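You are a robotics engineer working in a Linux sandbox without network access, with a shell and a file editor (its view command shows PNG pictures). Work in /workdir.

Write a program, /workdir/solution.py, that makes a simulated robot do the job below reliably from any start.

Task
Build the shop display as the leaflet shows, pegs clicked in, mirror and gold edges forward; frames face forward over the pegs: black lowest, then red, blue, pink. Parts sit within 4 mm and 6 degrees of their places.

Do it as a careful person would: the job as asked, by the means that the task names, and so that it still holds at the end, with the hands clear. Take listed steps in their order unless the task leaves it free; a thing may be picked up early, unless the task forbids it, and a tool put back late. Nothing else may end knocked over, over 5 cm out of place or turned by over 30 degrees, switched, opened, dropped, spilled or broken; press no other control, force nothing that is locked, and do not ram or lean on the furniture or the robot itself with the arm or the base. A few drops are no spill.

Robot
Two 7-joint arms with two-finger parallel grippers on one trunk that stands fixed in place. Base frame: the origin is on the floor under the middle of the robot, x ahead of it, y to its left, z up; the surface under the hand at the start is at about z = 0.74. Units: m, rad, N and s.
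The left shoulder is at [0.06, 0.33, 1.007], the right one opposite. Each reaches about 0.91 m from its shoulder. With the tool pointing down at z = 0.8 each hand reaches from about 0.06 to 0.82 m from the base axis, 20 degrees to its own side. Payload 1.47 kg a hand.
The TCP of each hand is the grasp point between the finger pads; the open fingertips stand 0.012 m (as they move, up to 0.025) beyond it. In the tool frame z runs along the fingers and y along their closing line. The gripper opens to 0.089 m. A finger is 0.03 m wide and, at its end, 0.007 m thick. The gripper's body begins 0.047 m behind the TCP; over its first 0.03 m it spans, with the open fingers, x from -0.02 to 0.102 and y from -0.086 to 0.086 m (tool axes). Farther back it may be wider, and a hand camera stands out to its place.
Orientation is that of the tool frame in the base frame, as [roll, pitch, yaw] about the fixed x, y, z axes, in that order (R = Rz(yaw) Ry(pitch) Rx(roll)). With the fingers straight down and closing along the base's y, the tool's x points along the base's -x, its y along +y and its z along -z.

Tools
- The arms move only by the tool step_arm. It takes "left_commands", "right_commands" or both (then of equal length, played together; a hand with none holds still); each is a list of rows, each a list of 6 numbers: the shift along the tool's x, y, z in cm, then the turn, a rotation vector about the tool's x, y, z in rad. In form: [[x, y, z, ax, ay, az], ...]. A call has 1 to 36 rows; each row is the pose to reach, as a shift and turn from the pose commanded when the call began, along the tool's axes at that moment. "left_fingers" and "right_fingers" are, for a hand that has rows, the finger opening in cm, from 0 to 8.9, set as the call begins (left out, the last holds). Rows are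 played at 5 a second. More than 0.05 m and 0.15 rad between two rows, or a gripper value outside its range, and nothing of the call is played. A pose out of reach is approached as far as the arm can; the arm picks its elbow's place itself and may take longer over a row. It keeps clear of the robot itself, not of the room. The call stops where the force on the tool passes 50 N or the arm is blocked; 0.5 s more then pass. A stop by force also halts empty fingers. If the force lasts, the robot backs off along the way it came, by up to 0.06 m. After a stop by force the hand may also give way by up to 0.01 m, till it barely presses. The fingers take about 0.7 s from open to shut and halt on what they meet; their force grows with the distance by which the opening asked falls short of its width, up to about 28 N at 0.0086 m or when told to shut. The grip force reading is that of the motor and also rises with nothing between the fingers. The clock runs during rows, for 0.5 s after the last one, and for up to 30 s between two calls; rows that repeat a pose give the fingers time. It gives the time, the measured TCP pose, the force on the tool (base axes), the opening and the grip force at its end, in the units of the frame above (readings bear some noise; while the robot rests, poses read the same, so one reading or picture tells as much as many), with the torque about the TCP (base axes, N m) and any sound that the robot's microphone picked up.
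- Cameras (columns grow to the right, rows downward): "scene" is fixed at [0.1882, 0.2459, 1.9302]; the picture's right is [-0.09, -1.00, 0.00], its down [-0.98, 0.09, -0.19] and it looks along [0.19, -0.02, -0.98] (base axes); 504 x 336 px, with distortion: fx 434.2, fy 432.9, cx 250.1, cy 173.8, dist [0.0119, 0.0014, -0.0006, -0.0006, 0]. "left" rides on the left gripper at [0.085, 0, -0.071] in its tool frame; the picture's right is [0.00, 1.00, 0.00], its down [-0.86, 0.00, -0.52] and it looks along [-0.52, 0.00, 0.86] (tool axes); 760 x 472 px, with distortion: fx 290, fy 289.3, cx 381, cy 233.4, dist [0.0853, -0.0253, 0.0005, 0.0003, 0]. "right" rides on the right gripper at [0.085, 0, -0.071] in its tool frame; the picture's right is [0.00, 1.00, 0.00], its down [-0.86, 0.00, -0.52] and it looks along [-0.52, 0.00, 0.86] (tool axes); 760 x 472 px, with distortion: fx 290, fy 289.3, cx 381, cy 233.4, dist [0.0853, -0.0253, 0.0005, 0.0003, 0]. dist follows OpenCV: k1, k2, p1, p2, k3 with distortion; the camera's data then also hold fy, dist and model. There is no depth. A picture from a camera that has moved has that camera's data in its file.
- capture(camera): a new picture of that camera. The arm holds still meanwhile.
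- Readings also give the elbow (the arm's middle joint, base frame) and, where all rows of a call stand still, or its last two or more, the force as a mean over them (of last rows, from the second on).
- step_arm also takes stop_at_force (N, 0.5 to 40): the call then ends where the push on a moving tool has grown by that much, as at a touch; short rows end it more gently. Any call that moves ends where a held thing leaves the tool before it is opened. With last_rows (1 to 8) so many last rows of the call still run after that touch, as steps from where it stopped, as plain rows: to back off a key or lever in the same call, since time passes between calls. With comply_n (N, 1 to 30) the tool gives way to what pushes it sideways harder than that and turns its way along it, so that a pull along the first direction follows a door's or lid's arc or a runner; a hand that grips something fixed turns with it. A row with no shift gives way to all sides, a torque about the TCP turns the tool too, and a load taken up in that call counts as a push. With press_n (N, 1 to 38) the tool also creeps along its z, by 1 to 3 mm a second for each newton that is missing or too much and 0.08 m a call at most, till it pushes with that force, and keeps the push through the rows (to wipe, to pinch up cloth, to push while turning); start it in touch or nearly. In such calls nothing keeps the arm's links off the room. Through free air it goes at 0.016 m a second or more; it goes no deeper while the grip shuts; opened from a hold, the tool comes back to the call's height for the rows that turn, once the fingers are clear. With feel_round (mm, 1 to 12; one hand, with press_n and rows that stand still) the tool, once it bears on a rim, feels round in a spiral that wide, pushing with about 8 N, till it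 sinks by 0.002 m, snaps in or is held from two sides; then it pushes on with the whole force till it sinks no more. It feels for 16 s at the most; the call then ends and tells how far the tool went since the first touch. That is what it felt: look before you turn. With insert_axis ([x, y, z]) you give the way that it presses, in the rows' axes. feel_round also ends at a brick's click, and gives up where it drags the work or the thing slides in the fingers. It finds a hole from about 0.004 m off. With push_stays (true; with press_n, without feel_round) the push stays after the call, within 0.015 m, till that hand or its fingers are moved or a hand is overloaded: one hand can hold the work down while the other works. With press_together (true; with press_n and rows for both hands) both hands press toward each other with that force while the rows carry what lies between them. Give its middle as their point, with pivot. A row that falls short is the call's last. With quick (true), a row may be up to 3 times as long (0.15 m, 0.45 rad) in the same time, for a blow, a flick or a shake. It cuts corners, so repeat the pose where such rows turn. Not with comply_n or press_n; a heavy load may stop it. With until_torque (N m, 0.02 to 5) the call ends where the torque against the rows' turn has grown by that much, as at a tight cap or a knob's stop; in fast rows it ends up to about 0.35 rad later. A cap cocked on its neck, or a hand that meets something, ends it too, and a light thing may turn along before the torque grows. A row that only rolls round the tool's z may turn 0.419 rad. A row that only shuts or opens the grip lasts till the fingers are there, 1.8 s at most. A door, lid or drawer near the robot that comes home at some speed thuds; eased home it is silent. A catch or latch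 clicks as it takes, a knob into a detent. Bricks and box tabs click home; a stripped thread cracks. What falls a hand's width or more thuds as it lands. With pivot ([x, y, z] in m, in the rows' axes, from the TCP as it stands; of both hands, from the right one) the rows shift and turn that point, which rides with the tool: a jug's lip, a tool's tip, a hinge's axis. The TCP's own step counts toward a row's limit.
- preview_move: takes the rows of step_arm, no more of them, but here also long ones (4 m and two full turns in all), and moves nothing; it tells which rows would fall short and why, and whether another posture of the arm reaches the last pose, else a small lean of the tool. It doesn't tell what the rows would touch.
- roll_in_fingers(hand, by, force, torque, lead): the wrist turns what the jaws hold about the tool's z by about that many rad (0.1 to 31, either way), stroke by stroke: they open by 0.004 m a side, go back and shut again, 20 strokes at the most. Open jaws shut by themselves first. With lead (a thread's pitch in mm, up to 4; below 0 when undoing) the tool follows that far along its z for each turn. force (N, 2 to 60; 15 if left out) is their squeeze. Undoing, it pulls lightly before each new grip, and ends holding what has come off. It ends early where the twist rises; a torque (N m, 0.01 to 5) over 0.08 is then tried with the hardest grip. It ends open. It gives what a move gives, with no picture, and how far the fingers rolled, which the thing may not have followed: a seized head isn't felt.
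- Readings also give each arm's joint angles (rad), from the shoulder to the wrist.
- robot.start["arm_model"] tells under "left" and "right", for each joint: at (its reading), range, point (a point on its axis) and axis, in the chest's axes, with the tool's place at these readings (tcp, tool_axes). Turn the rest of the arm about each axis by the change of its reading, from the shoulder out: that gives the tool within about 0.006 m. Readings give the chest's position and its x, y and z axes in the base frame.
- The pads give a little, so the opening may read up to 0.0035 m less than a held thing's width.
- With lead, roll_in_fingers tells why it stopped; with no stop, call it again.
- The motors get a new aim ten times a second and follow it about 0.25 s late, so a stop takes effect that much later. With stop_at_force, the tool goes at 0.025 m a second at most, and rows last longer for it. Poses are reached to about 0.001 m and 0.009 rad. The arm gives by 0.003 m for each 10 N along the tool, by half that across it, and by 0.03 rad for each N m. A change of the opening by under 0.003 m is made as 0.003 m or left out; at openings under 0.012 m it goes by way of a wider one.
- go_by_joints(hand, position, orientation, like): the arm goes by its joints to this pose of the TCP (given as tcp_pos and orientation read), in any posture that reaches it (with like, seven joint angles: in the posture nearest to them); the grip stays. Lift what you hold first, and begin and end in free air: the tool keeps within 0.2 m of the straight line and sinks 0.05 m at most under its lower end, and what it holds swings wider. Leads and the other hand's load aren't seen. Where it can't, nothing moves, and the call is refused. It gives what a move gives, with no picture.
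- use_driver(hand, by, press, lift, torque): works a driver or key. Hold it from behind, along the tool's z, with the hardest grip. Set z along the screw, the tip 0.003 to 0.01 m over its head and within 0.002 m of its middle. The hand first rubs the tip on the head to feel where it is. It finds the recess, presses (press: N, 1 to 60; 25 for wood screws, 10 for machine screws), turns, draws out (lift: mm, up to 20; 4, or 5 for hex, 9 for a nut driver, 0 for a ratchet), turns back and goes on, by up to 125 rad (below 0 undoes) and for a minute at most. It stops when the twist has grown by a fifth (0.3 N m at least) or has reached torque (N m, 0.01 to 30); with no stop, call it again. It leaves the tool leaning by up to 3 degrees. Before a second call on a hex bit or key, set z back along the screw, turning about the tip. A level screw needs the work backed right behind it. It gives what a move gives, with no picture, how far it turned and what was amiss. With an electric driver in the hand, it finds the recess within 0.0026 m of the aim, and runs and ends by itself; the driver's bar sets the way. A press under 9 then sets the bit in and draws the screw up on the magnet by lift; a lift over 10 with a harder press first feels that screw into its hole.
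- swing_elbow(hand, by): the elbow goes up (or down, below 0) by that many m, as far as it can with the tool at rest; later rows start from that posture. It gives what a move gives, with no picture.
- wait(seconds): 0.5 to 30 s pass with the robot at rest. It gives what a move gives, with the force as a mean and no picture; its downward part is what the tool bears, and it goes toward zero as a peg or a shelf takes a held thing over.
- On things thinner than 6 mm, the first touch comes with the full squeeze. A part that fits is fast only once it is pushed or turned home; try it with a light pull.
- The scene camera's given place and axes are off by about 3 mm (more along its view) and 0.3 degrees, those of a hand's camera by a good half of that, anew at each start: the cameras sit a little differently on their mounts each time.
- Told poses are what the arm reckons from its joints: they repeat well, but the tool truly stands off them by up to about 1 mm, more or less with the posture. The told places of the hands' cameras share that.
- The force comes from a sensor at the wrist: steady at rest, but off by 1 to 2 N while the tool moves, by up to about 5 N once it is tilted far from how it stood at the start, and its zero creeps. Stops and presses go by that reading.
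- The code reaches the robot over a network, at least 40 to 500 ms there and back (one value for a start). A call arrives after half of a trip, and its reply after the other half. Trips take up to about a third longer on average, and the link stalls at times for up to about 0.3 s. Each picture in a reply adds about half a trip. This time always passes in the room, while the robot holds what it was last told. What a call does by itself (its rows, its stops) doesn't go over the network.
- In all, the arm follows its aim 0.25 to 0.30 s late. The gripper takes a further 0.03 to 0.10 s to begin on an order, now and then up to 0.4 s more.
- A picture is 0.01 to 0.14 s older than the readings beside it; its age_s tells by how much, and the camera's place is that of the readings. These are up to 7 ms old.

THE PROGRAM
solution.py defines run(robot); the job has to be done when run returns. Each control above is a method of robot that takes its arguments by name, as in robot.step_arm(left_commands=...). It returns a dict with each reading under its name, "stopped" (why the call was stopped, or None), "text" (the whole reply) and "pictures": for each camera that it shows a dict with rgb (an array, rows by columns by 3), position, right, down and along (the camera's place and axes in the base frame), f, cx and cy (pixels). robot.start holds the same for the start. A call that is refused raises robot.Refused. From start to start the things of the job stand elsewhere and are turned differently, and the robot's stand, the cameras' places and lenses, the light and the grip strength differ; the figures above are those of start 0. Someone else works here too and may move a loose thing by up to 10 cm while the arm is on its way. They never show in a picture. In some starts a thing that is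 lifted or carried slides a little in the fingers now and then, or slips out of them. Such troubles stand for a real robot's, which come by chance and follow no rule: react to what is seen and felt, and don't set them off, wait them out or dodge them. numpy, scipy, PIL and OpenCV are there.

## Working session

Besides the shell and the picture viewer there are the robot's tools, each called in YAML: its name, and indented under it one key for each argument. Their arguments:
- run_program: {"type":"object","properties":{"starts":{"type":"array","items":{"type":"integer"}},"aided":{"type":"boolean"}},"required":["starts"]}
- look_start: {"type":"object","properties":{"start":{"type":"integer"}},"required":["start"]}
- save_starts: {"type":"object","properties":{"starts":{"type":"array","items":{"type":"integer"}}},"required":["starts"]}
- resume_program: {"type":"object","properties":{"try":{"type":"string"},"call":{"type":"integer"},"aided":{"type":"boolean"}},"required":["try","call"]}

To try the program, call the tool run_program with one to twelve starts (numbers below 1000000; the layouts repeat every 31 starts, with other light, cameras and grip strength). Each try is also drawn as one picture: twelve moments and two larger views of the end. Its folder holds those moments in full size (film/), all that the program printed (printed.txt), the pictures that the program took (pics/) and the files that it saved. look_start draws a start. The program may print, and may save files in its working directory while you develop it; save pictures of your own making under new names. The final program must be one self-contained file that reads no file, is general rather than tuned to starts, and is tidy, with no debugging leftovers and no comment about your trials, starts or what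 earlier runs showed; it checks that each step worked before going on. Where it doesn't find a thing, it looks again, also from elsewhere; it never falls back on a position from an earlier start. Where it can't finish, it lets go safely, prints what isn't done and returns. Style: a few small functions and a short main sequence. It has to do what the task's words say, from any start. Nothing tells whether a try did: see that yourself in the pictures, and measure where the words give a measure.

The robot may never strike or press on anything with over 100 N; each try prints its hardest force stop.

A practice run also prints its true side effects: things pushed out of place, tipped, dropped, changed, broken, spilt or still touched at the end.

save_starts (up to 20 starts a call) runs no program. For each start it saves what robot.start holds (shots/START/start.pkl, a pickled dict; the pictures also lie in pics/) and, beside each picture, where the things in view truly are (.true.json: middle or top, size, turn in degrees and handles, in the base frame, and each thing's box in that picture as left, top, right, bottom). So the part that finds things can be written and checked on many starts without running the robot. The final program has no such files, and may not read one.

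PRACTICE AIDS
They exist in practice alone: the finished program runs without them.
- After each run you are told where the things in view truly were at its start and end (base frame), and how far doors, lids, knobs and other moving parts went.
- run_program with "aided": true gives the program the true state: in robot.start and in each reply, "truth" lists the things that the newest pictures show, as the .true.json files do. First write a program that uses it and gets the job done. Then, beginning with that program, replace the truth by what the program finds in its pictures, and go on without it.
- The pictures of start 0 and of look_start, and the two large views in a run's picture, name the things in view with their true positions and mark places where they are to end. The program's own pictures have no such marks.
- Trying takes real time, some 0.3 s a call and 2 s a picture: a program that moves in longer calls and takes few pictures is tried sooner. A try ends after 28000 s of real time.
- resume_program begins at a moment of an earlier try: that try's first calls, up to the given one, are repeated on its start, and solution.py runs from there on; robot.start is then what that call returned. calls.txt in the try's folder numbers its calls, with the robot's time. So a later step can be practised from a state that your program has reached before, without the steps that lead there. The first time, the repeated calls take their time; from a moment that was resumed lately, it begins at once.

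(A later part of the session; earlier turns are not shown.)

```bash
cd /workdir && cat src/g_skills.py src/h_run.py
```

```text
# ---------------------------------------------------------------- picking, handing over and seating

def close_on(arm, thing, grasp):
    """Shuts the fingers on a thing, which the pads draw to their middle."""
    arm.set_fingers(0)
    if abs(arm.width - grasp['width']) > 2.5 * MM + thing.kind.wobble * 0.08:
        raise Trouble(f'the fingers missed the {thing.kind.name}')
    meant = inverse(grasp['tool'])
    error = place(inverse(arm.pose) @ thing.pose, grasp['at']) - place(meant, grasp['at'])
    arm.held, arm.grip = thing, pose(error * (1, 0, 1)) @ meant


def let_go(arm, away=None):
    """Opens the fingers a little and draws the hand back."""
    arm.held = None
    arm.set_fingers(arm.width + RELEASE)
    arm.shift(HOVER * (way_out(arm.aim) if away is None else away), 0.012)


def take_hold(bench, thing, hold):
    """Brings the open fingers round a thing and shuts them, looking on the way whether it is still there."""
    arm, grasp = hold.arm, hold.grasp

    def goal(back=0):
        tool = thing.pose @ grasp['entry']
        return pose(back * way_out(tool)) @ tool

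    def look_again(tolerance):
        planned, view = goal(), bench.look(arm)
        track(bench, thing, [view])
        if thing.lost or np.greater(offset(goal(), planned, 0.02 * Z), (tolerance, 25 * tolerance)).any():
            raise Trouble(f'the {thing.kind.name} is not where it was')
        return view

    shun(bench, thing, hold)
    bench.travel(arm, goal(HOVER), grasp['opening'])
    view = look_again(0.014)
    for other in bench.loose():
        if other is not thing and not other.lost and clearance(moved(grasp['taking'], thing.pose)[None], other.boxes())[0] < 0.015:
            track(bench, other, [view])
    if np.isinf(hold_costs([arm], thing.pose[None], grasp[None], True, bench.boxes(thing))):
        raise Trouble(f'there is no room round the {thing.kind.name}')
    try:
        arm.creep([goal(HOVER), goal()], 0.005, 6)
        if thing.kind.shape is not PEG:
            look_again(0.006)
        if offset(arm.pose, goal())[0] > 1.5 * MM:
            arm.creep([goal()], 0.003, 6)
        if offset(arm.pose, goal())[0] > 3 * MM:
            raise Trouble(f'the fingers met something at the {thing.kind.name}')
        close_on(arm, thing, grasp)
    except Trouble:
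        thing.lost = True
        arm.set_fingers(grasp['opening'])
        arm.shift(HOVER * way_out(arm.aim))
        raise


def shun(bench, owner, hold):
    """Makes a hold that is being tried at a thing or a seat, and those like it, dearer for the next time."""
    apart, angle = offset(owner.kind.grasps['entry'], hold.grasp['entry'])
    owner.shunned[bench.arms.index(hold.arm)] += 2.5 * np.exp(-apart / 0.02 - angle / 0.5)


def pick(bench, thing, hold):
    take_hold(bench, thing, hold)
    thing.fallen, thing.origin, thing.shunned = False, thing.pose, 0 * thing.shunned
    hold.arm.shift(0.04 * Z, 0.008)


def reach_in(giver, taker, grasp):
    """Moves the taker's open fingers round the held thing. Where they come near the giver's, it goes by touching them."""
    thing, goal = giver.held, giver.held.pose @ grasp['tool']
    gap = clearance(moved(fingers(grasp['opening']), goal)[None], moved(fingers(giver.width), giver.pose))[0]
    if not taker.creep([goal @ pose(-0.03 * Z), goal @ pose(-0.006 * Z)], 0.005, 5):
        if gap < 3 * MM and taker.creep([goal @ pose((gap + 0.005) * Z)], 0.0015, 3):
            thing.pose = pose(np.clip((inverse(goal) @ taker.pose)[2, 3] - gap, -5 * MM, 5 * MM) * goal[:3, 2]) @ thing.pose
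        taker.creep([thing.pose @ grasp['tool']], 0.003, 8)
    return offset(taker.pose, thing.pose @ grasp['tool'])[0] < 2.5 * MM


def take_over(bench, giver, hold):
    """Brings the other hand round the held thing, going by its own camera, and shuts it."""
    thing, taker, grasp, play = giver.held, hold.arm, hold.grasp, Play(1.5 * MM, 0.02, 1.5 * MM, 0.02)
    track_held(bench, giver, aside=False)
    bench.travel(taker, thing.pose @ grasp['tool'] @ pose(-0.035 * Z), grasp['opening'])
    giver.set_fingers(0)
    found = refit(thing.kind.shape, [bench.look(taker)], bench.boxes(thing), [thing.pose], play, replace(play, shift=4 * MM, lift=4 * MM))
    thing.pose = found.pose if found.share > SEEN else thing.pose
    if reach_in(giver, taker, grasp):
        with contextlib.suppress(Trouble):
            close_on(taker, thing, grasp)
    if not taker.held:
        taker.set_fingers(grasp['opening'])
        taker.shift(-0.04 * taker.aim[:3, 2])
        giver.set_fingers(0)


def hand_over(bench, plan):
    giver, taker = plan.first.arm, plan.second.arm
    bench.travel(giver, plan.meeting @ inverse(giver.grip))
    for _ in range(3):
        take_over(bench, giver, plan.second)
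        if taker.held:
            let_go(giver, -giver.aim[:3, 2])
            return taker.set_fingers(0)
    raise Trouble(f'the {giver.held.kind.name} could not be handed over')


def put_down(bench, arm, spot):
    thing = arm.held
    bench.travel(arm, raised(spot, 0.035) @ inverse(arm.grip))
    track_held(bench, arm)
    goal = spot @ inverse(arm.grip)
    arm.creep([raised(goal, 0.03), raised(goal, 0.008)], 0.005, 3)
    arm.creep([raised(goal, -0.5 * MM)], 0.002, 3)
    if (arm.pose - goal)[2, 3] > 0.008:
        arm.shift(0.03 * Z)
        track_held(bench, arm, True)
        raise Trouble(f'something is in the way of putting the {thing.kind.name} down')
    let_go(arm)
    thing.pose = settled(bench, thing, thing.pose)
    track(bench, thing, [bench.look(arm)])


def seat_pose(bench, seat, views):
    """Where a seat is, going by the whole display and then by the parts that bear it."""
    track(bench, bench.plinth, views, 0.004)
    if bench.plinth.lost:
        track(bench, bench.plinth, views, 0.05)
    others, play = bench.boxes(*(each.thing for each in seat.on)), Play(0.4 * MM, 0.002, 0.2 * MM, 0.0005)
    found = fit(shape_of(*seat.on), views, others, bench.plinth.pose, play, pivot=seat.at[:3, 3])
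    return (found.pose if found.share > SEEN else bench.plinth.pose) @ seat.at


def misfit(thing, where):
    """How far a thing is from a pose, as a share of what is let pass."""
    shape, poses = thing.kind.shape, where @ thing.kind.twins
    apart, angles = offset(thing.pose, poses, shape.centre)
    angles = math.acos(min(1, thing.pose[:3, 2] @ where[:3, 2])) / 3 if shape is PEG else angles
    proud = place(thing.pose - poses, shape.corners)[..., 2].max(1) * bool(thing.kind.push)
    return np.maximum(np.maximum(apart, 0.85 * proud) / (3.2 * MM), angles / 0.08).min()


def touch_down(arm, home, clear, beyond=1.5 * MM):
    """Comes down on a pose from so far above it till the load touches something, and tells how far above the pose that is."""
    over = raised(home, clear)
    arm.creep([raised(arm.pose, max(0, (over - arm.pose)[2, 3])), over, over, raised(home, -beyond)], 0.0013, 3.5)
    return (arm.pose - home)[2, 3]


def work_in(arm, kind, home, step):
    """Lowers a part to its home pose, and tells whether it gets there. From the rim it is tried to each side, and then felt in."""
    def height():
        return (arm.pose - home)[2, 3] / MM

    def sinks(aside):
        touch_down(arm, pose(aside) @ home, (min(height(), kind.depth) + 2.5) * MM)
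        if kind.push and not kind.drop and 1.2 < height() < min(kind.depth - 0.7, 6.6):
            arm.bear(0.7 * kind.push, 2)
            arm.bear(1, 1)
        return height() < min(0.55 * kind.depth, 6.6)

    if not sinks(np.zeros(3)) and kind.push:
        along = unit(np.cross(Z, arm.pose[:3, 1]))
        along *= step * math.copysign(1, np.cross((arm.load - arm.idle)[1], Z) @ along)
        if not any(sinks(side * along) for side in ((0, 1, -1) if kind.sidestep else (1, -1, 0))):
            arm.feel_round(kind.push)
    return height() < 3


def find_hole(arm, kind, home, along):
    """Touches the shelf beside the hole with the peg, and tells whether the peg then sinks below that at the hole."""
    home = raised(home, touch_down(arm, pose(0.009 * along) @ home, (arm.pose - home)[2, 3], 0.006) - kind.depth * MM)
    if touch_down(arm, home, (kind.depth + 2.5) * MM) > 2.8 * MM:
        arm.feel_round(kind.push)
    return -MM < (arm.pose - home)[2, 3] < 2.8 * MM


def insert(bench, arm, seat, twin):
    """Brings the held part into its seat, looking again at each stage, and lets go once it is seen or felt to be in."""
    thing, kind, where = arm.held, seat.kind, bench.plinth.pose @ seat.at

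    def goal(above, ahead=0):
        return where @ pose(np.array([0, -ahead, above + kind.drop]) * MM) @ twin @ inverse(arm.grip)

    def look_again(aside=None):
        nonlocal where
        where = seat_pose(bench, seat, track_held(bench, arm, aside))
        return misfit(thing, raised(where, kind.drop * MM)) < 1

    def lower(step):
        if bench.plinth.lost or offset(arm.pose, goal(kind.depth + 26, kind.sidestep))[0] > 0.014:
            return False
        near = goal(kind.depth + 5, kind.sidestep / 4)
        if arm.creep([goal(kind.depth + 20, kind.sidestep), goal(kind.depth + 8, kind.sidestep), near], 0.005, 5):
            look_again(True)
            return False
        arm.settle()
        look_again(False)
        if bench.plinth.lost or offset(arm.pose, goal(kind.depth + 5))[0] > 0.007:
            return False
        if kind.shape is PEG:
            return find_hole(arm, kind, goal(0), where[:3, 0])
        return work_in(arm, kind, goal(0), step) and look_again(False) or look_again(True)

    for tried, step in enumerate((1.8, 3, 1.3, 2.2, 3.8)[:3 if kind.shape is PEG else 5]):
        bench.travel(arm, goal(kind.depth + 26, kind.sidestep))
        start = arm.aim
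        look_again(True if tried and kind.shape is PEG else None)
        if lower(step * MM):
            let_go(arm)
            thing.pose = raised(thing.pose, -kind.drop * MM)
            return where
        arm.shift((start - arm.aim)[2, 3] * Z, 0.006)
        arm.settle()
        if bench.plinth.lost:
            bench.park(arm)
            seek(bench, bench.plinth)
            where = bench.plinth.pose @ seat.at
    raise Trouble(f'the {kind.name} does not go into its place')


def click_in(arm, top):
    """Presses on the top of a peg with the shut fingertips, harder each time, and tells whether it has clicked."""
    touch, clicks = pose(top + tip_of(0) * Z - arm.aim[:3, 3]) @ arm.aim, arm.clicks
    arm.play(arm.through([raised(touch, 0.02), raised(touch, 0.02), raised(touch, 0.01)], 0.008), 0)
    arm.settle()
    if arm.creep([raised(touch, 0.006), raised(touch, -0.004)], 0.002, 4):
        start = arm.pose
        for force in (17, 27, 36, 44):
            if arm.clicks == clicks and offset(arm.pose, start)[0] < 3.5 * MM:
                arm.bear(force, 2 if force < 25 else 3)
    arm.play(arm.through([raised(touch, 0.04)], 0.012), 0.03)
    return arm.clicks > clicks


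def sits_right(bench, seat, thing, views):
    """Measures a part against its seat."""
    where, shape, others = seat_pose(bench, seat, views), thing.kind.shape, bench.boxes(thing)
    play = Play(2.5 * MM, 5 * MM / shape.size, 2.5 * MM, 2.5 * MM / shape.size)
    found = refit(shape, views, others, [thing.pose], play, replace(play, shift=4 * MM, lift=4 * MM))
    if shape is MIRROR:
        found.pose = glass_side(found.pose, views, others)
    thing.pose, thing.lost = found.pose if found.share > SEEN else thing.pose, found.share < 1.7 * SEEN
    return not bench.plinth.lost and found.share > SEEN and misfit(thing, where) < 1


def confirm(bench, seat, thing, views):
    """Enters a part in its seat if views of its face show it there. If not, it counts as loose again."""
    seat.thing = None
    points, distance = place(bench.plinth.pose @ seat.at, thing.kind.shape.corners), 0.15 + thing.kind.shape.size / 2
    if all(abs(unit(view.camera[:3, 3] - thing.centre()) @ thing.pose[:3, :3] @ thing.kind.face) < 0.3 for view in views):
        views = [*views, look_at(bench, points, distance, views)]
    if sits_right(bench, seat, thing, views) or sits_right(bench, seat, thing, look_round(bench, points, distance)):
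        bench.enter(seat, thing)
    else:
        thing.fallen = True
        raise Trouble(f'the {thing.kind.name} does not sit right')


def draw_display(bench):
    """Takes hold of a seated side panel and draws the display to its site."""
    seats, grasps, around = bench.seats[1:3], KINDS['side panel'].grasps, bench.boxes(*(seat.thing for seat in bench.built()))
    costs = np.array([pick_costs(bench, seat.thing, bench.boxes(seat.thing)) for seat in seats])
    costs += hold_costs(bench.arms, np.array([bench.site @ seat.at for seat in seats]), grasps, False, around).swapaxes(0, 1)
    for seat, hand, grasp in cheapest(costs, 1):
        arm, motion = bench.arms[hand], bench.site @ inverse(settled(bench, bench.plinth, bench.plinth.pose))
        take_hold(bench, seats[seat].thing, Hold(arm, grasps[grasp]))
        start = arm.pose
        arm.creep([motion @ arm.aim], 0.004, 16)
        bench.note(bench.plinth, arm.pose @ inverse(start) @ bench.plinth.pose)
        let_go(arm)
        track(bench, bench.plinth, [bench.look(arm)], 0.02)


def draw_shelf(bench, thing):
    """Presses the shut fingertips on a shelf that is out of reach, and draws it to where it can be picked."""
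    presses, around, shifts = pinches((0, 5, 7), X, -Z, 0, 0, spare=0), bench.boxes(thing), np.linspace(-0.12, 0.12, 13)
    places = thing.pose @ pose(np.outer(shifts, Y))
    ways = moved(thing.kind.hull, raised(thing.pose, 2 * MM) @ pose(np.linspace(0, shifts, 5).T[..., None] * Y))[..., 0]
    picks = hold_costs(bench.arms, places, thing.kind.grasps, True, around).min((0, 2)) + 10 * np.abs(shifts)
    costs = sum(hold_costs(bench.arms, each, presses, True, around) for each in (thing.pose[None], places))
    for hand, end, press in cheapest(costs + np.where(clearance(ways, around) > MM, picks, math.inf)[:, None], 1):
        arm, tool, motion = bench.arms[hand], thing.pose @ presses[press]['tool'], places[end] @ inverse(thing.pose)
        bench.travel(arm, raised(tool, HOVER), 0)
        if not arm.creep([raised(tool, 0.006)], 0.005, 3):
            arm.creep([raised(tool, -0.005)], 0.002, 3)
            arm.bear(5, 2)
            arm.creep([motion @ arm.pose], 0.004, 10)
            thing.pose = pose((arm.pose - tool)[:3, 3] * (1, 1, 0)) @ thing.pose
        arm.play(arm.through([raised(arm.aim, HOVER)], 0.012))
        return track(bench, thing, [bench.look(arm)], 0.04)
    raise Trouble('the hands can not get at the shelf')


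# ---------------------------------------------------------------- the job

def spots_for(bench, arm):
    """Where a hand could put what it holds: back where it came from, on clear spots as it can rest, or else just as it is held."""
    thing, grasp, around = arm.held, np.zeros(1, GRASP), bench.boxes(arm.held)
    grasp['tool'], grasp['leaving'] = inverse(arm.grip), moved(swept_hand(arm.width, arm.width + RELEASE), inverse(arm.grip))
    for resting in (None, *thing.kind.resting, lowered(thing)):
        spots = thing.origin[None] if resting is None else free_spots(bench, thing, resting, around, 200)
        if len(spots):
            yield from (spots[spot] for _, spot, _ in cheapest(hold_costs([arm], spots, grasp, False, around), 3))


def empty_hands(bench):
    """Puts down whatever a hand still holds; where there is no spot for it, straight below."""
    for arm in (arm for arm in bench.arms if arm.held):
        for spot in itertools.islice(spots_for(bench, arm), 5):
            with contextlib.suppress(Trouble):
                put_down(bench, arm, spot)
            if not arm.held:
                break
        else:
            with contextlib.suppress(Trouble):
                arm.held.lost = arm.held.fallen = True
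                arm.creep([lowered(arm.held) @ inverse(arm.grip)], 0.005, 4)
                let_go(arm)


def attempt(step, bench, *arguments):
    """Runs a step. If it goes wrong, tells so and frees the hands."""
    try:
        step(bench, *arguments)
    except Trouble as trouble:
        print(trouble)
        empty_hands(bench)


def find_lost(bench, kind=None):
    """Seeks the plinth and the parts that have gone out of sight; a second time only those of the kind that is needed."""
    for thing in [bench.plinth, *bench.loose()]:
        if thing.lost and (thing is bench.plinth or not thing.missing or bench.loose(kind)[0] is thing):
            attempt(seek, bench, thing)


def outlook(bench, thing):
    """The seat that a part will go to, the site of the display by then, and what will stand round the part."""
    seat = next(seat for seat in bench.seats if seat.kind is thing.kind and not seat.thing)
    site = bench.plinth.pose if bench.site is None else bench.site
    used = {each.kind for each in bench.seats[:bench.seats.index(seat)]} - {seat.kind}
    gone = [each.thing for each in bench.built()] + [each for each in bench.loose() if each.kind in used]
    return seat, site, joined([bench.boxes(thing, *gone), display_before(bench, seat, site)])


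def set_aside(bench, thing, keep_out):
    """Moves a part to a spot from where it can go to its seat later."""
    seat, site, later = outlook(bench, thing)
    plan = plan_aside(bench, thing, pick_costs(bench, thing, bench.boxes(thing)), Seating(bench, seat, site, later), joined([later, keep_out]))
    if not plan.first:
        raise Trouble(f'there is no way to put the {thing.kind.name} aside')
    pick(bench, thing, plan.first)
    put_down(bench, plan.first.arm, plan.spot)


def unblock(bench, thing):
    """Puts aside a neighbour that keeps the hands from a part, or draws a far shelf nearer."""
    for other in sorted(bench.loose(), key=lambda other: length(other.centre() - thing.centre()))[1:5]:
        if np.isfinite(pick_costs(bench, thing, bench.boxes(thing, other))).any():
            return set_aside(bench, other, moved(box('grey', 70, 70, 70), pose(thing.centre())))
    if thing.kind.shape is not SHELF:
        raise Trouble(f'the hands can not get at the {thing.kind.name}')
    draw_shelf(bench, thing)


def make_room(bench):
    """Puts aside the parts that the display would run into on the way to its site, or would shut in as it grows."""
    way = joined([] if bench.site is None else [swept_plinth(bench, bench.site)])
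    for thing in bench.loose():
        if not thing.lost and thing.kind.shape not in (PANEL, MIRROR):
            later = pick_costs(bench, thing, outlook(bench, thing)[2]).min()
            now = pick_costs(bench, thing, bench.boxes(thing)).min() if later > 4 else later
            if math.isinf(now) and math.isinf(later):
                attempt(unblock, bench, thing)
            elif later > now + 4 or clearance(thing.boxes()[None], way)[0] < 0.012:
                attempt(set_aside, bench, thing, way)


def prepare(bench):
    """Makes room for the display and, once its side panels stand, draws it nearer if it is too far away."""
    for _ in range(5):
        find_lost(bench)
        bench.site, before = choose_site(bench), {thing: thing.pose for thing in [bench.plinth, *bench.loose()]}
        make_room(bench)
        if all(thing.pose is was and (thing.missing or not thing.lost) for thing, was in before.items()):
            if bench.site is None or not bench.seats[2].thing:
                return
            attempt(draw_display, bench)
    bench.site = None


def bring(bench, seat):
    """Takes a part to its seat, or a step nearer to it."""
    things = [thing for thing in bench.loose(seat.kind) if not thing.lost]
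    if not things:
        return
    seating = Seating(bench, seat, bench.plinth.pose, bench.boxes(*things))
    plans = ((thing, best_plan(bench, thing, seating)) for thing in sorted(things, key=lambda thing: not thing.fallen))
    thing, plan = next(((thing, plan) for thing, plan in plans if plan.first), (things[0], None))
    if plan is None:
        return unblock(bench, thing)
    pick(bench, thing, plan.first)
    if plan.spot is not None:
        return put_down(bench, plan.first.arm, plan.spot)
    if plan.second:
        hand_over(bench, plan)
    hold = plan.second or plan.first
    clicks = hold.arm.clicks
    shun(bench, seat, hold)
    where = insert(bench, hold.arm, seat, plan.twin)
    if thing.kind.shape is PEG and (hold.arm.clicks > clicks or click_in(hold.arm, place(where, 21 * MM * Z))):
        return bench.enter(seat, thing)
    confirm(bench, seat, thing, [bench.look(hold.arm)])
    seat.clicked = thing.kind.shape is not PEG


def fill(bench, seat):
    """Gets a part of the right kind into a seat, in as many goes as that takes."""
    for _ in range(12):
        if not seat.thing and not any(arm.held for arm in bench.arms):
            find_lost(bench, seat.kind)
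            attempt(bring, bench, seat)
    if not seat.thing:
        raise Trouble(f'no {seat.kind.name} could be put in its place')


def inspect(bench):
    """Looks the display over, and puts right those of its free parts that have been upset."""
    free = [seat for seat in bench.seats if not any(seat in other.on for other in bench.seats)]
    views = look_round(bench, place(bench.plinth.pose, np.array([seat.at[:3, 3] for seat in free])), 0.3, 3)
    for seat in free:
        attempt(confirm, bench, seat, seat.thing, views)
    for seat in free:
        fill(bench, seat)


def build(bench):
    survey(bench, overview(bench))
    for seat in bench.seats[1:]:
        if seat in bench.seats[1:4:2]:
            prepare(bench)
        fill(bench, seat)
    inspect(bench)


def run(robot):
    cv2.setNumThreads(1)
    bench = Bench(robot)
    attempt(build, bench)
    for arm in bench.arms:
        attempt(Bench.park, bench, arm)
    missing = [seat.kind.name for seat in bench.seats if not (seat.thing and seat.clicked)]
    print('not done: ' + ', '.join(missing) if missing else 'the display is built')
```

```bash
cd /workdir && sed -n 98,125p src/e_bench.py; cat dev/t6.py; cat dev/off.py; cat dev/both.sh; cat dev/build.sh; cat dev/trace.py
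```

```text
        if not self.other(arm).held:
            with contextlib.suppress(NoWay):
                self.park(self.other(arm))
        if arm.astray() > 1:
            arm.straighten(self.obstacles(arm))
        with contextlib.suppress(NoWay):
            return self.move(arm, goal, opening)
        with contextlib.suppress(NoWay):
            self.move(arm, raised(goal, max(0.08, 1.08 - goal[2, 3])), opening)
            arm.straighten(self.obstacles(arm))
            return self.move(arm, goal, opening)
        self.park(arm)
        self.move(arm, goal, opening)


def overview(bench):
    """Views of the whole bench from high above it, by each empty hand; later ones are taken from other places."""
    views, first = [], bench.outline is None
    for arm, inner, outer in zip(bench.arms[::-1], (-0.03, 0.25), (-0.28, 0.55)):
        shots = []
        for x, y, outward in () if arm.held else ((0.42, outer, 0.4), (0.66, outer, 0.65), (0.66, inner, 0.65), (0.42, inner, 0.4)):
            aside = 0 if first else RANDOM.uniform(-0.12, 0.12)
            with contextlib.suppress(NoWay):
                bench.travel(arm, pointing_down(x, y + aside, 1.1, outward), 0.089)
                shots.append((arm.picture(), arm.pose))
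        if first:
            arm.calibrate([picture for picture, _ in shots])
        views += [arm.view(*shot) for shot in shots]
from off import *
from topview import top
from mont import mont
B=scene(16); here=B.plinth.pose; print(here[:3,3],[ (t.kind.name,t.centre()) for t in B.things if t.kind.name in('dish','panel rack','mirror rack','rails')])
def per_seat(site):
    out=[]
    for seat in B.seats[3:]:
        g=seat.kind.grasps; c=S.hold_costs(B.arms,(site@seat.at)@seat.kind.twins[:2],g,False,S.joined([B.boxes(B.plinth,*B.parts()),S.display_before(B,seat,site)]))
        out.append(c.min())
    return np.array(out)
print([s.kind.name[:4] for s in B.seats[3:]])
steps=S.RANDOM.uniform((-0.22,-0.1,0,0,0,-0.6),(0,0.1,0,0,0,0.6),(20000,6)); ways=S.nudged(here,np.zeros(3),steps[:,None]*np.linspace(0.2,1,5)[:,None])
free=S.clearance(S.moved(B.plinth.kind.hull,ways)[...,0],B.boxes(B.plinth,*B.parts()))>0.004
st=steps[free]; W=ways[free,-1]; o=np.argsort(st[:,0])[:60:10]
print('stay',per_seat(here))
for k in o: print((st[k]*[1000,1000,0,0,0,57])[[0,1,5]],per_seat(W[k]))
mont([top(S,B,'16',k=800)],1,'view/a.png')
# offline planner test with perfect perception
import sys; sys.path.insert(0,'/workdir')
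from dv import *; from truth import things; import time,pickle
S=load('h'); np.set_printoptions(precision=2,suppress=True,linewidth=170)
def scene(s):
    class R: start=pickle.load(open(f'/workdir/shots/{s}/start.pkl','rb'))
    B=S.Bench(R); B.outline,L=pickle.load(open(f'/workdir/view/sv{s}.pkl','rb'))
    kinds={**S.KINDS,**{k.name:k for g in S.STOCK for k,_ in g}}
    B.things=[S.Thing(kinds[n],p,l) for n,p,l in L]; B.seats[0].thing=next(t for t in B.things if t.kind.name=='plinth')
    TT=[true_pose(S,t) for t in things(s)]
    for t in B.things:
        if t.lost:
            key=[k for k in('header','frame','peg') if k in t.kind.name]
            for kk,_,T in TT:
                if [kk]==key and min(np.linalg.norm(o.centre()-S.place(T,t.kind.shape.centre)) for o in B.things if not o.lost and key[0] in o.kind.name or o is B.things[0])>0.016:
                    t.pose=S.settled(B,t,T); t.lost=False; break
    for a in B.arms: a.aim=a.pose=a.rest(); a.joints=a.chain.solve(a.aim[None])[0][0]
    return B
def desc(t,p):
    g=p.first.grasp; z=(t.pose@g['entry'])[2,2]
    return f"{p.first.arm.side[0]}{'~' if abs(g['entry']-g['tool']).max()>1e-6 else ''}{np.degrees(np.arccos(np.clip(-z,-1,1))):.0f}"+('A' if p.spot is not None else 'H' if p.second else '')+f":{p.cost:.0f}"
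if __name__=='__main__':
  for s in map(int,sys.argv[1:]):
    B=scene(s); line=f'{s:2d}'; t0=time.time()
    for seat in B.seats[1:]:
        C=sorted([t for t in B.loose() if t.kind is seat.kind],key=lambda t:(t.lost,t.pose[0,3])); out=''
        st=S.Seating(B,seat,B.boxes(*C)); t=C[0]
        for k in range(3):
            for t in C:
                p=S.Plan() if t.lost else S.best_plan(B,t,st)
                if p.first: break
            else:
                t=C[0]; free=np.isfinite(S.pick_costs(B,t,S.box('grey',1,1,1))).any()
                out+='?' if t.lost else 'SEAT!' if np.isinf(st.costs).all() else 'PLAN!' if np.isfinite(S.pick_costs(B,t,B.boxes(t))).any() else 'BLOCK!' if free else 'FAR!'; break
            out+=desc(t,p)+'>'*(p.spot is not None)
            if p.spot is None: break
            t.pose=p.spot; C=[t]
        seat.thing=t; t.lost=False; B.note(B.plinth,B.plinth.pose); line+=f' {seat.kind.name[:2].upper()} {out}'
    print(line,f'{time.time()-t0:.0f}s',flush=True)
#!/bin/bash
# both.sh script starts...
s=$1; shift; a=(); b=(); k=0
for x in "$@"; do if ((k++%2)); then b+=($x); else a+=($x); fi; done
export OMP_NUM_THREADS=1
python $s ${a[@]} > /tmp/s0.txt 2>&1 & python $s ${b[@]} > /tmp/s1.txt 2>&1; wait; cat /tmp/s0.txt /tmp/s1.txt
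#!/bin/bash
# build.sh [limit]  -> dev build ; build.sh final -> final build
cd /workdir
if [ "$1" = final ]; then cat src/*.py > solution.py; else
{ cat src/*.py; echo; echo "_LIMIT, _ONLY, _DROPS = ${1:-2500}, [$2], [$3]"; echo "_WRAP = '$(cat dev/wrap.txt)'"; cat dev/trace.py; } > solution.py; fi
python -m py_compile solution.py && wc -l solution.py


# ================================================================ DEV TRACE (not part of the final program)
import pickle, time, traceback
_T = dict(call=0, clock=0.0, depth=0, truth=[], vis=0, cpu=time.process_time())
_LOG, _EV = open('log.txt', 'w', buffering=1), open('events.pkl', 'wb')
def _f(v, k=1000, d=1): return '(' + ' '.join(f'{x * k:.{d}f}' for x in np.ravel(v)) + ')'
def _log(s): _LOG.write(f"{_T['clock']:6.0f} #{_T['call']:<4d}" + ' ' * _T['depth'] + s + '\n')
_NAMES = {'plinth': 'plinth', 'side panel': 'side panel', 'shelf': 'shelf', 'peg': 'peg', 'mirror': 'mirror panel', 'header': 'header', 'name plate': 'name plate'}
def _truth(thing):
    key = 'frame' if 'frame' in thing.kind.name else _NAMES.get(thing.kind.name)
    c = [t for t in _T['truth'] if key and key in t.get('name', '') and 'centre' in t]
    if not c or thing.pose is None: return ''
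    mine = place(thing.pose, np.array([0, 2.5, 23.3]) * MM) if key == 'frame' else thing.centre()
    t = min(c, key=lambda t: length(mine - t['centre']))
    return f" | est-true {_f(mine - t['centre'])} yaw {t.get('yaw')} tilt {t.get('tilt')}"
def _where(T):
    return f"{_f(T[:3, 3], d=0)} yaw {math.degrees(math.atan2(T[1, 0], T[0, 0])):.1f} tilt {math.degrees(math.acos(np.clip(T[2, 2], -1, 1))):.1f}"
def _show(a):
    if isinstance(a, Thing): return a.kind.name + '@' + ('?' if a.pose is None else _f(a.centre(), d=0))
    if isinstance(a, Seat): return f'seat {a.kind.name} {_f(a.at[:3, 3], d=0)}'
    if isinstance(a, Arm): return a.side
    if isinstance(a, Kind): return a.name
    if isinstance(a, Hold): return f"{a.arm.side} grasp at{_f(a.grasp['at'], d=0)} z{_f(a.grasp['entry'][:3, 2], 1, 2)} x{_f(a.grasp['entry'][:3, 0], 1, 2)} w{a.grasp['width'] * 1000:.0f}" + ' lean' * bool(np.abs(a.grasp['entry'] - a.grasp['tool']).max() > 1e-6)
    if isinstance(a, Plan): return f'plan {a.cost:.1f} ' + ' > '.join(_show(h) for h in (a.first, a.second) if h) + ('' if a.spot is None else ' spot ' + _where(a.spot))
    if isinstance(a, np.ndarray) and a.shape == (4, 4): return _where(a)
    if isinstance(a, (float, int, bool, np.bool_)): return f'{a:.3g}'
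    return ''
def _state(bench): return [(t.kind.name, t.pose, t.lost, t.fallen, next((k for k, s in enumerate(bench.seats) if s.thing is t), None)) for t in bench.things]
def _wrap(name, owner=None):
    f = getattr(owner, name) if owner else globals()[name]
    def g(*a, **k):
        _log(name + ' ' + ' '.join(filter(None, map(_show, a)))); _T['depth'] += 1; t0 = time.process_time()
        if name in ('bring', 'prepare', 'seek', 'inspect'):
            b = a[0]; pickle.dump(dict(kind='state', name=name, call=_T['call'], things=_state(b), outline=b.outline, arms=[(x.aim, x.joints, x.width, x.mount, x.gain) for x in b.arms]), _EV)
        try:
            r = f(*a, **k)
            extra = ''
            if name == 'track': extra = _where(a[1].pose) + _truth(a[1])
            if name == 'track_held': extra = _where(a[1].held.pose) + _truth(a[1].held)
            if name == 'sits_right': extra = _where(a[2].pose) + _truth(a[2])
            if name in ('measure', 'search_round'): extra = f'{r.share:.2f} ' + _where(r.pose) + _truth(Thing(a[1].kind, r.pose))
            if name == 'survey':
                for t in a[0].things: _log(f'  {t.kind.name} {_where(t.pose)} {"LOST" * bool(t.lost)}')
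            if name in ('best_plan', 'choose_site', 'plan_aside'): extra = f'cpu {time.process_time() - t0:.1f}'
            if _show(r) or extra: _log('= ' + _show(r) + ' ' + extra)
            return r
        except Trouble as e:
            if not getattr(e, 'told', 0): _log('TROUBLE ' + str(e)); e.told = 1
            raise
        finally: _T['depth'] -= 1
    setattr(owner, name, g) if owner else globals().__setitem__(name, g)
for _n in _WRAP.split():
    if _n in globals(): _wrap(_n)
_wrap('straighten', Arm); _wrap('move', Bench); _wrap('feel_round', Arm); _wrap('bear', Arm); _wrap('park', Bench)
_misfit = misfit
def misfit(thing, where):
    r = _misfit(thing, where); k = offset(thing.pose, where @ thing.kind.twins, thing.kind.shape.centre)[1].argmin(); d = inverse(where) @ thing.pose @ inverse(thing.kind.twins[k])
    _log(f'misfit {r:.2f} {_f(place(d, thing.kind.shape.centre) - thing.kind.shape.centre)} {_f(turn_of(d), 57.3)}'); return r
_vinit = View.__init__
def _view(self, picture, *a): _vinit(self, picture, *a); self.file = picture.get('file')
View.__init__ = _view
_shape_of, _SHAPES = shape_of, {}
def shape_of(*seats):
    r = _shape_of(*seats); _SHAPES[id(r)] = [next(k for k, s in enumerate(leaflet_seats()) if s.kind is seat.kind and np.allclose(s.at, seat.at)) for seat in seats]; return r
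def _names(shape): return _SHAPES.get(id(shape)) or next((k.name for k in KINDS.values() if k.shape is shape), '')
def _vision(name):
    f = globals()[name]
    def g(shape, views, others, *a, **k):
        _T['vis'] += 1; t0 = time.process_time()
        try: r = f(shape, views, others, *a, **k)
        finally: _T['vis'] -= 1
        if not _T['vis']:
            s = a[0] if name == 'fit' else a[0][0]
            _log(f'{name} share {r.share:.2f} of {r.expected}' + ('' if name == 'find' else f' moved {_f(place(r.pose, shape.centre) - place(s, shape.centre))} {_f(turn_of(r.pose @ inverse(s)), 57.3)}') + f' cpu {time.process_time() - t0:.1f}')
            pickle.dump(dict(kind=name, call=_T['call'], names=_names(shape), boxes=shape.boxes, views=[(v.file, v.camera, v.robot_boxes, v.gain) for v in views], others=others,
                             args=[vars(x) if isinstance(x, Play) else None if callable(x) else x for x in a], result=vars(r), truth=_T['truth']), _EV); _EV.flush()
        return r
    globals()[name] = g
for _n in ('fit', 'refit', 'find'): _vision(_n)
class _Enough(BaseException): pass
class _Skip(Exception): pass
_fill, _attempt = fill, attempt
def attempt(step, bench, *a):
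    if _T.get('seat', 0) >= 3 and step is bring: raise _Skip
    if _T.get('all', 0) >= 9: raise _Enough
    def counted(*a):
        try: step(*a)
        except Trouble as e:
            if not any(w in str(e) for w in ('not where it was', 'slipped', 'no room')): _T['seat'] = _T.get('seat', 0) + 1; _T['all'] = _T.get('all', 0) + 1
            raise
    _attempt(counted, bench, *a)
def fill(bench, seat):
    _T['seat'] = 0; _T['index'] = bench.seats.index(seat)
    if _ONLY and _T['index'] not in _ONLY: return
    if all(s.thing or s.kind.shape is PEG for s in seat.on) and not (seat.kind.shape is PEG and _T.get('nopeg')):
        try: _fill(bench, seat)
        except (Trouble, _Skip) as e: print('GAVE UP', seat.kind.name); _log('GAVE UP ' + seat.kind.name); _T['nopeg'] = _T.get('nopeg') or seat.kind.shape is PEG
    _T['seat'] = 0
_follow, _DICE = Arm.follow, np.random.default_rng()
def _dropping(arm, path, opening):
    if arm.held and _T.get('index') in _DROPS and len(path) > 7 and arm.held.kind is leaflet_seats()[_T['index']].kind:
        _DROPS.remove(_T['index']); _follow(arm, path[:max(2, int(len(path) * _DICE.uniform(0.1, 0.95)))], opening)
        _log('FORCED DROP ' + _where(arm.held.pose)); thing, arm.held = arm.held, None; arm.set_fingers(arm.width + 0.02); arm.robot.wait(seconds=1)
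        thing.fallen, thing.lost, thing.pose = True, True, lowered(thing); arm.set_fingers(0.03)
        raise Trouble(f'the {thing.kind.name} slipped out of the fingers')
    return _follow(arm, path, opening)
Arm.follow = _dropping
_inspect = inspect
def inspect(bench):
    if all(s.thing for s in bench.seats): _inspect(bench)
class _Robot:
    def __init__(self, robot): self._r = robot
    def __getattr__(self, name):
        f = getattr(self._r, name)
        if name in ('start', 'Refused'): return f
        def g(**k):
            if _T['clock'] > _LIMIT: raise _Enough
            r = f(**k); _T['call'] += 1; _T['clock'] = r.get('clock', _T['clock'])
            if name == 'capture':
                r['pictures'][k['camera']]['file'] = f"{_T['call']:03d}_{k['camera']}"; _T['truth'] = r.get('truth') or []; _log('picture ' + k['camera'])
            else:
                s = k.get('hand') or ('left' if 'left_commands' in k else 'right')
                opt = ' '.join(f'{a.split("_")[-1] if "fing" in a else a}={np.round(b, 1)}' for a, b in k.items() if 'commands' not in a and a not in ('insert_axis', 'hand', 'position', 'orientation', 'like'))
                heard = ' '.join(l for l in r['text'].split('\n') if "reach" in l or l.split(":")[0] not in r or l.startswith('stopped') and r['stopped'])
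                _log(f"{name[:4]} {s[0]} n={len(k.get(s + '_commands', ()))} {opt} -> {_f(r[s + '_tcp_pos'])} F{_f(r[s + '_force'], 1)}{' M' + _f(r[s + '_moment'], 1, 2) if r['stopped'] else ''}{' SNAP' * ('snap' in r['text'])} w{r[s + '_gripper_width'] * 1000:.1f} {heard[:230]}" + (' q' + _f(r[s + '_joint angles'], 1, 2) if len(k.get(s + '_commands', ())) > 6 and 'stop_at_force' not in k else ''))
            return r
        return g
_run = run
def run(robot):
    try: _run(_Robot(robot))
    except _Enough: print('time limit')
    except Exception: _log(traceback.format_exc()); print(traceback.format_exc()[-400:])
    print(f"clock {_T['clock']:.0f} calls {_T['call']} cpu {time.process_time() - _T['cpu']:.0f}")
```

```bash
cd /workdir && cat src/c_arms.py
```

```text
# ---------------------------------------------------------------- the arms

CURVE = np.array([[math.comb(5, k) * t ** k * (1 - t) ** (5 - k) for k in range(6)] for t in np.linspace(0, 1, 49)])


class Trouble(Exception):
    """A step has not worked."""


class NoWay(Trouble):
    """A hand can't get to a pose."""


class Chain:
    """The joints of one arm: where they put the tool, and which angles reach a pose."""
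    EASY = np.array([1.1, -0.3, -0.7, 2.0, 0, 1.3, 0])
    PULL = np.array([0, 0.15, 0.08, 0, 0.05, 0, 0])

    def __init__(self, model, chest):
        self.zero = np.array(model['at'])
        self.points, self.axes = place(chest, np.array(model['point'])), unit(model['axis'] @ chest[:3, :3].T)
        self.tool = chest @ pose(model['tcp'], turn_of(np.transpose(model['tool_axes'])))
        self.low, self.high = np.transpose(model['range']) + [[0.15], [-0.15]]
        self.low[3], self.low[6], self.high[6] = 0.5, self.low[6] + 0.07, self.high[6] - 0.07
        self.twists = np.zeros((7, 1, 4, 4))
        self.twists[:, 0, :3] = np.dstack([np.cross(np.eye(3), self.axes[:, None]), np.cross(self.points, self.axes)])

    def forward(self, joints):
        """The tool's pose, and a point and the axis of each joint."""
        angles = (joints - self.zero).T[..., None, None]
        turns = np.eye(4) + np.sin(angles) * self.twists + (1 - np.cos(angles)) * (self.twists @ self.twists)
        frames = np.stack(list(itertools.accumulate(turns, np.matmul)), 1)
        points, axes = (np.einsum('njab,jb->nja', frames[..., :3, :3], v) for v in (self.points, self.axes))
        return frames[:, -1] @ self.tool, points + frames[..., :3, 3], axes

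    def solve(self, tools, near=None):
        """Angles with the elbow up, and whether they reach each pose with room left in all joints."""
        joints = np.broadcast_to(self.EASY if near is None else near, (len(tools), 7)).copy()
        for stage in range(24):
            now, points, axes = self.forward(joints)
            errors = np.c_[(tools - now)[:, :3, 3], 0.3 * (tools - now)[:, :3, 2]]
            slopes = np.dstack([np.cross(axes, now[:, None, :3, 3] - points), 0.3 * np.cross(axes, now[:, None, :3, 2])])
            drift = self.PULL * (self.EASY - joints) * (near is None and stage < 16)
            left = errors[..., None] - slopes.swapaxes(1, 2) @ drift[..., None]
            steps = (slopes @ np.linalg.solve(slopes.swapaxes(1, 2) @ slopes + 4e-4 * np.eye(6), left))[..., 0] + drift
            steps /= np.maximum(1, np.abs(steps).max(1, keepdims=True) / 0.5)
            joints = np.clip(joints + steps, self.low, self.high)
        roll = np.arctan2((np.cross(now[:, :3, 0], tools[:, :3, 0]) * axes[:, 6]).sum(1), (now * tools)[:, :3, 0].sum(1))
        joints[:, 6] = (joints[:, 6] + roll + math.pi) % (2 * math.pi) - math.pi
        return joints, (length(errors) < 1.5 * MM) & (np.abs(joints[:, 6]) < self.high[6])

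    def track(self, joints, tools):
        """The angles that the robot gets to along a path, as it turns its joints by the least amounts."""
        trail = []
        for tool in tools:
            for _ in range(3):
                (now,), (points,), (axes,) = self.forward(joints[None])
                slopes = np.c_[np.cross(axes, now[:3, 3] - points), axes]
                error = np.r_[(tool - now)[:3, 3], turn_of(tool @ inverse(now))]
                joints = joints + slopes @ np.linalg.solve(slopes.T @ slopes + 1e-5 * np.eye(6), error)
            trail.append(joints)
        return np.array(trail)

    def overrun(self, trail, tools):
        """How much the joints fail these poses, and come nearer to the ends of their ranges than is safe or than at first."""
        beyond, missed = np.maximum(self.low - trail, trail - self.high) - 0.05, offset(self.forward(trail)[0], tools)[0] - MM
        return np.maximum(0, beyond - np.maximum(0, beyond[0] + 0.02)).max() + np.maximum(0, missed).sum()

    def links(self, joints, first=1):
        """Cubes along the arm from the elbow to the gripper, or from the upper arm on."""
        tools, points, _ = self.forward(joints)
        forearm = np.linspace(points[:, 3], points[:, 4], 5)
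        centres = np.stack([points[:, [1, 3]].mean(1), *forearm, place(tools, -0.25 * Z), place(tools, -0.19 * Z)], 1)
        cubes = np.tile(joined(box('white', half, half, half) for half in (60, 65, 60, 55, 50, 52, 45, 40)), (len(joints), 1))
        cubes['pose'][..., :3, 3] = centres
        return cubes[:, first:]


def strain(joints, bend=0.5):
    """A cost for a nearly stretched arm, and for a wrist that is less bent than this or near the end of its turn."""
    return np.maximum(0, np.c_[1 - joints[:, 3], bend - joints[:, 5], np.abs(joints[:, 6]) - 2.5]) @ (4, 3 * bend, 3)


def straight(start, end, step):
    turn = turn_of(inverse(start) @ end)
    count = math.ceil(max(length((end - start)[:3, 3]) / step, length(turn) / min(0.12, 4 * step), 1))
    shares = np.linspace(0, 1, count + 1)[1:, None]
    return pose(shares * (end - start)[:3, 3]) @ start @ pose(turn=shares * turn)


def offset(a, b, point=np.zeros(3)):
    """How far a point of a body lies apart in two poses, and the angle between them."""
    return length(place(a, point) - place(b, point)), length(turn_of(inverse(a) @ b))


class Arm:
    """One arm with its gripper and camera. Rows count from the commanded pose, which is kept as its aim."""
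    GIVE = np.array([0.2, 0.2, 0.45]) * MM  # For each newton along the tool's axes.

    def __init__(self, robot, side):
        self.robot, self.side, self.sign = robot, side, 1 if side == 'left' else -1
        start, picture = robot.start, robot.start['pictures'][side]
        self.chain = Chain(start['arm_model'][side], pose_of(*start['chest axes'], start['chest position']))
        self.read(start)
        self.aim, self.idle, self.gain, self.held, self.grip, self.clicks = self.pose, self.load, 1, None, None, 0
        self.mount = inverse(self.pose) @ pose_of(*(picture[key] for key in ('right', 'down', 'along', 'position')))

    def read(self, reply):
        at, angles, joints, self.width, force, moment = (reply[f'{self.side}_{name}'] for name in (
            'tcp_pos', 'orientation', 'joint angles', 'gripper_width', 'force', 'moment'))
        self.pose = pose(at, Rotation.from_euler('xyz', angles).as_rotvec())
        self.joints, self.load = np.array(joints), np.array([force, moment])

    def rest(self):
        """Where the hand waits: out of the way or, with a load, high over the bench. Its wrist turns no more than need be."""
        tool = pointing_down(0.45, 0.36 * self.sign, 1.2) if self.held else pointing_down(0.3, 0.62 * self.sign, 1.12)
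        return self.chain.forward(np.c_[self.chain.solve(tool[None])[0][:, :6], np.clip(self.joints[6], -2.4, 2.4)])[0][0]

    def parked(self):
        return offset(self.aim, self.rest())[0] < 0.02

    def hand(self):
        """The gripper and what it holds, in the tool frame."""
        load = [moved(self.held.kind.shape.boxes, self.grip)] if self.held else []
        return joined([gripper(self.width), *load])

    def bodies(self, joints):
        return np.hstack([moved(self.hand(), self.chain.forward(joints)[0]), self.chain.links(joints)])

    def boxes(self):
        return joined([moved(self.hand(), self.pose), self.chain.links(self.joints[None], 0)[0]])

    def astray(self):
        """How far the arm has worked itself from the posture that its moves are planned with; too far from 1 on."""
        elbows = self.chain.forward(np.r_[self.chain.solve(self.aim[None])[0], [self.joints]])[1][:, 3]
        return max(length(elbows[0] - elbows[1]) / 0.13, np.abs(self.joints[[0, 2]]).max() - 1.2)

    def straighten(self, obstacles):
        """Goes back to the planned posture with the hand where it is, if there is room for that."""
        (joints,), (reached,) = self.chain.solve(self.aim[None])
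        if reached and clearance(self.bodies(np.linspace(self.joints, joints, 12)), obstacles, 0.07).min() > 0.06:
            angles = Rotation.from_matrix(self.aim[:3, :3]).as_euler('xyz').tolist()
            with contextlib.suppress(self.robot.Refused):
                self.heed(self.robot.go_by_joints(hand=self.side, position=self.aim[:3, 3].tolist(), orientation=angles, like=joints.tolist()))
                self.settle()

    def play(self, poses, opening=None, **options):
        """Goes through the poses, and tells whether it was stopped short."""
        if opening is not None:
            options[f'{self.side}_fingers'] = 100 * np.clip(opening, 0, 0.089)
        for rows in np.array_split(poses, math.ceil(len(poses) / 36)):
            steps = inverse(self.aim) @ rows
            options[f'{self.side}_commands'] = np.c_[100 * steps[:, :3, 3], turn_of(steps)].tolist()
            try:
                reply = self.robot.step_arm(**options)
            except self.robot.Refused as refusal:
                raise NoWay(f'the {self.side} arm refused: {refusal}') from None
            self.read(reply)
            stopped, nearest = reply['stopped'] or 'out of reach' in reply['text'], rows[offset(rows, self.pose)[0].argmin()]
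            on_line = pose((self.pose - nearest)[:3, 3]) @ nearest
            self.aim = on_line if "row's line" in reply['text'] else self.pose if stopped else rows[-1]
            self.heed(reply)
            if stopped:
                return True
        return False

    def heed(self, reply):
        """Counts clicks and keeps up with the held thing. Raises Trouble if that has slipped out."""
        self.clicks += 'snap' in reply['text']
        self.read(self.robot.wait(seconds=1) if 'left the tool' in reply['text'] else reply)
        if self.held:
            thing, thing.pose = self.held, self.pose @ self.grip
            if self.width < 1.5 * MM:
                self.held, thing.fallen, thing.lost, thing.pose = None, True, True, lowered(thing)
                self.set_fingers(0.03)
                raise Trouble(f'the {thing.kind.name} slipped out of the fingers')

    def settle(self):
        """In free air: takes the load as idle, and the measured pose as the aim where the two have come apart."""
        apart, angle = offset(self.pose, self.aim)
        self.idle = self.load
        self.aim = self.pose if angle > 0.012 else pose((self.pose - self.aim)[:3, 3] * (apart > 2 * MM)) @ self.aim

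    def through(self, goals, step):
        return np.concatenate([straight(a, b, step) for a, b in zip([self.aim, *goals], goals)])

    def shift(self, by, step=0.015):
        self.play(self.through([pose(by) @ self.aim], step))

    def creep(self, goals, step, force):
        """Goes slowly from goal to goal, counting from the measured pose, and tells whether it has met that force."""
        return self.play(self.through(goals @ inverse(self.pose) @ self.aim, step), stop_at_force=force)

    def follow(self, path, opening):
        """Goes along a route and tells whether it got to the end. If it didn't, it goes back a little the way it came."""
        path = np.r_[self.through(path[:1], 0.04), path[1:]]
        trail, stopped = np.r_[[self.aim], path], self.play(path, opening)
        if stopped:
            done = sum(offset(trail, self.pose) * np.array([[1], [0.3]])).argmin()
            self.play(self.through(trail[max(done - 1, 0)::-1][:4], 0.045))
        self.settle()
        return not stopped

    def set_fingers(self, opening):
        self.play(np.array([self.aim] * 2), opening)

    def bear(self, force, rounds):
        """Presses down with a force, and with none sideways, until that is reached, something clicks or gives way."""
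        clicks, axes, start = self.clicks, self.aim[:3, :3], self.pose
        for _ in range(rounds):
            excess = (self.load - self.idle)[0] - force * Z
            if length(excess) > 1.5 + 0.1 * force and self.clicks == clicks and offset(self.pose, start)[0] < 4 * MM:
                self.shift(axes @ (self.GIVE * (excess @ axes)), 0.003)

    def feel_round(self, force):
        """Presses down and feels round for the opening."""
        if not self.play(np.array([self.aim] * 5), press_n=force, feel_round=3, insert_axis=(-self.aim[2, :3]).tolist()):
            self.bear(2, 2)
            self.aim = self.pose

    def route(self, goal, obstacles):
        """Poses along a curve to the goal that keeps clear of the obstacles and within the joints' ranges, or None.

        Ever higher arches are tried first. Then the best of them is bent at random, with less and less room demanded.
        """
        last, reached = self.chain.solve(goal[None])
        ends, ends_at = np.r_[[self.joints], last], np.array([self.aim, goal])
        guides, near, room = ends_at[[0, 0, 1, 1]], ends[[0, 0, 1, 1]], clearance(self.bodies(ends), obstacles)[:, None] - 2 * MM

        def lack(joints, ease):
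            path = self.chain.forward(joints)[0]
            away = np.array([sum(offset(path, end) * np.array([[1], [0.1]])) for end in ends_at])
            wanted = np.minimum(0.02 * ease, (room + 0.15 * ease * away).min(0))
            wayward = np.r_[min(0.2, *ends_at[:, 0, 3] - 0.02) - path[:, 0, 3], path[:, 2, 3] - max(1.33, *ends_at[:, 2, 3] + 0.02)]
            return np.maximum(0, np.r_[wanted - clearance(self.bodies(joints), obstacles), wayward]).sum(), away.min(0)

        heights = guides[:, 2, 3] - guides[:, 2, 3].min()
        arches = [np.outer(np.maximum(0, rise - heights), Z) for rise in (0, 0.03, 0.06, 0.1, 0.15, 0.2, 0.27)]
        least, best, checks = math.inf, None, 0
        for ease in np.linspace(1, 0.3, 150) if reached[0] else ():
            shifts = arches.pop(0) if arches else best + RANDOM.normal(size=(4, 3)) * 0.05 * (RANDOM.random((4, 1)) < 0.6)
            bends = np.c_[self.chain.solve(pose(np.clip(shifts, -0.2, 0.3)) @ guides, near)[0][:, :6], near[:, 6]]
            joints = CURVE @ np.r_[ends[:1], np.clip(bends, near - 1.2, near + 1.2), ends[1:]]
            short, away = lack(joints, ease)
            if not short and checks < 25:
                path, checks = np.r_[self.paced(joints, away), goal[None]], checks + 1
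                real = self.chain.track(self.joints, path)
                short = lack(real, 0.6 * ease)[0] + self.chain.overrun(real, path)
                if not short:
                    return path
            if short / ease < least:
                least, best = short / ease, shifts
        return None

    def paced(self, joints, away):
        """Poses along a path, as far apart as rows may be, but closer near its ends."""
        path = self.chain.forward(joints)[0]
        rows = (offset(path[:-1], path[1:]) / np.array([[0.044], [0.13]])).max(0)
        rows = np.r_[0, np.cumsum(rows * (1 + 1.5 * np.exp(-away[1:] / 0.03)))]
        marks = np.linspace(0, rows[-1], math.ceil(rows[-1]) + 2)[1:]
        return self.chain.forward(np.transpose([np.interp(marks, rows, angles) for angles in joints.T]))[0]

    def picture(self):
        return self.robot.capture(camera=self.side)['pictures'][self.side]

    def view(self, picture, tool, in_the_way=()):
        return View(picture, tool @ self.mount, joined([moved(gripper(self.width)[:-1], tool), *in_the_way]), self.gain)

    def calibrate(self, pictures):
        """Takes the camera's brightness from the green top and its true mount from the open fingers."""
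        red, green, blue = np.concatenate([picture['rgb'][::4, ::4].reshape(-1, 3) for picture in pictures]).T.astype(float)
        self.gain = (160 / np.percentile(green[(green > 1.35 * red) & (green > 1.05 * blue) & (green > 50)], 75)) ** 0.8
        self.mount = calibrated(self.mount, [View(picture, self.mount, joined([]), self.gain) for picture in pictures], self.width)


def raised(where, height):
    return pose(height * Z) @ where


def lowered(thing):
    """The pose of a thing if it went straight down to the bench."""
    return raised(thing.pose, TABLE - corners(thing.boxes())[..., 2].min())


def pointing_down(x, y, z, outward=0):
    return pose((x, y, z), -outward * Y) @ pose(turn=math.pi * X)
```

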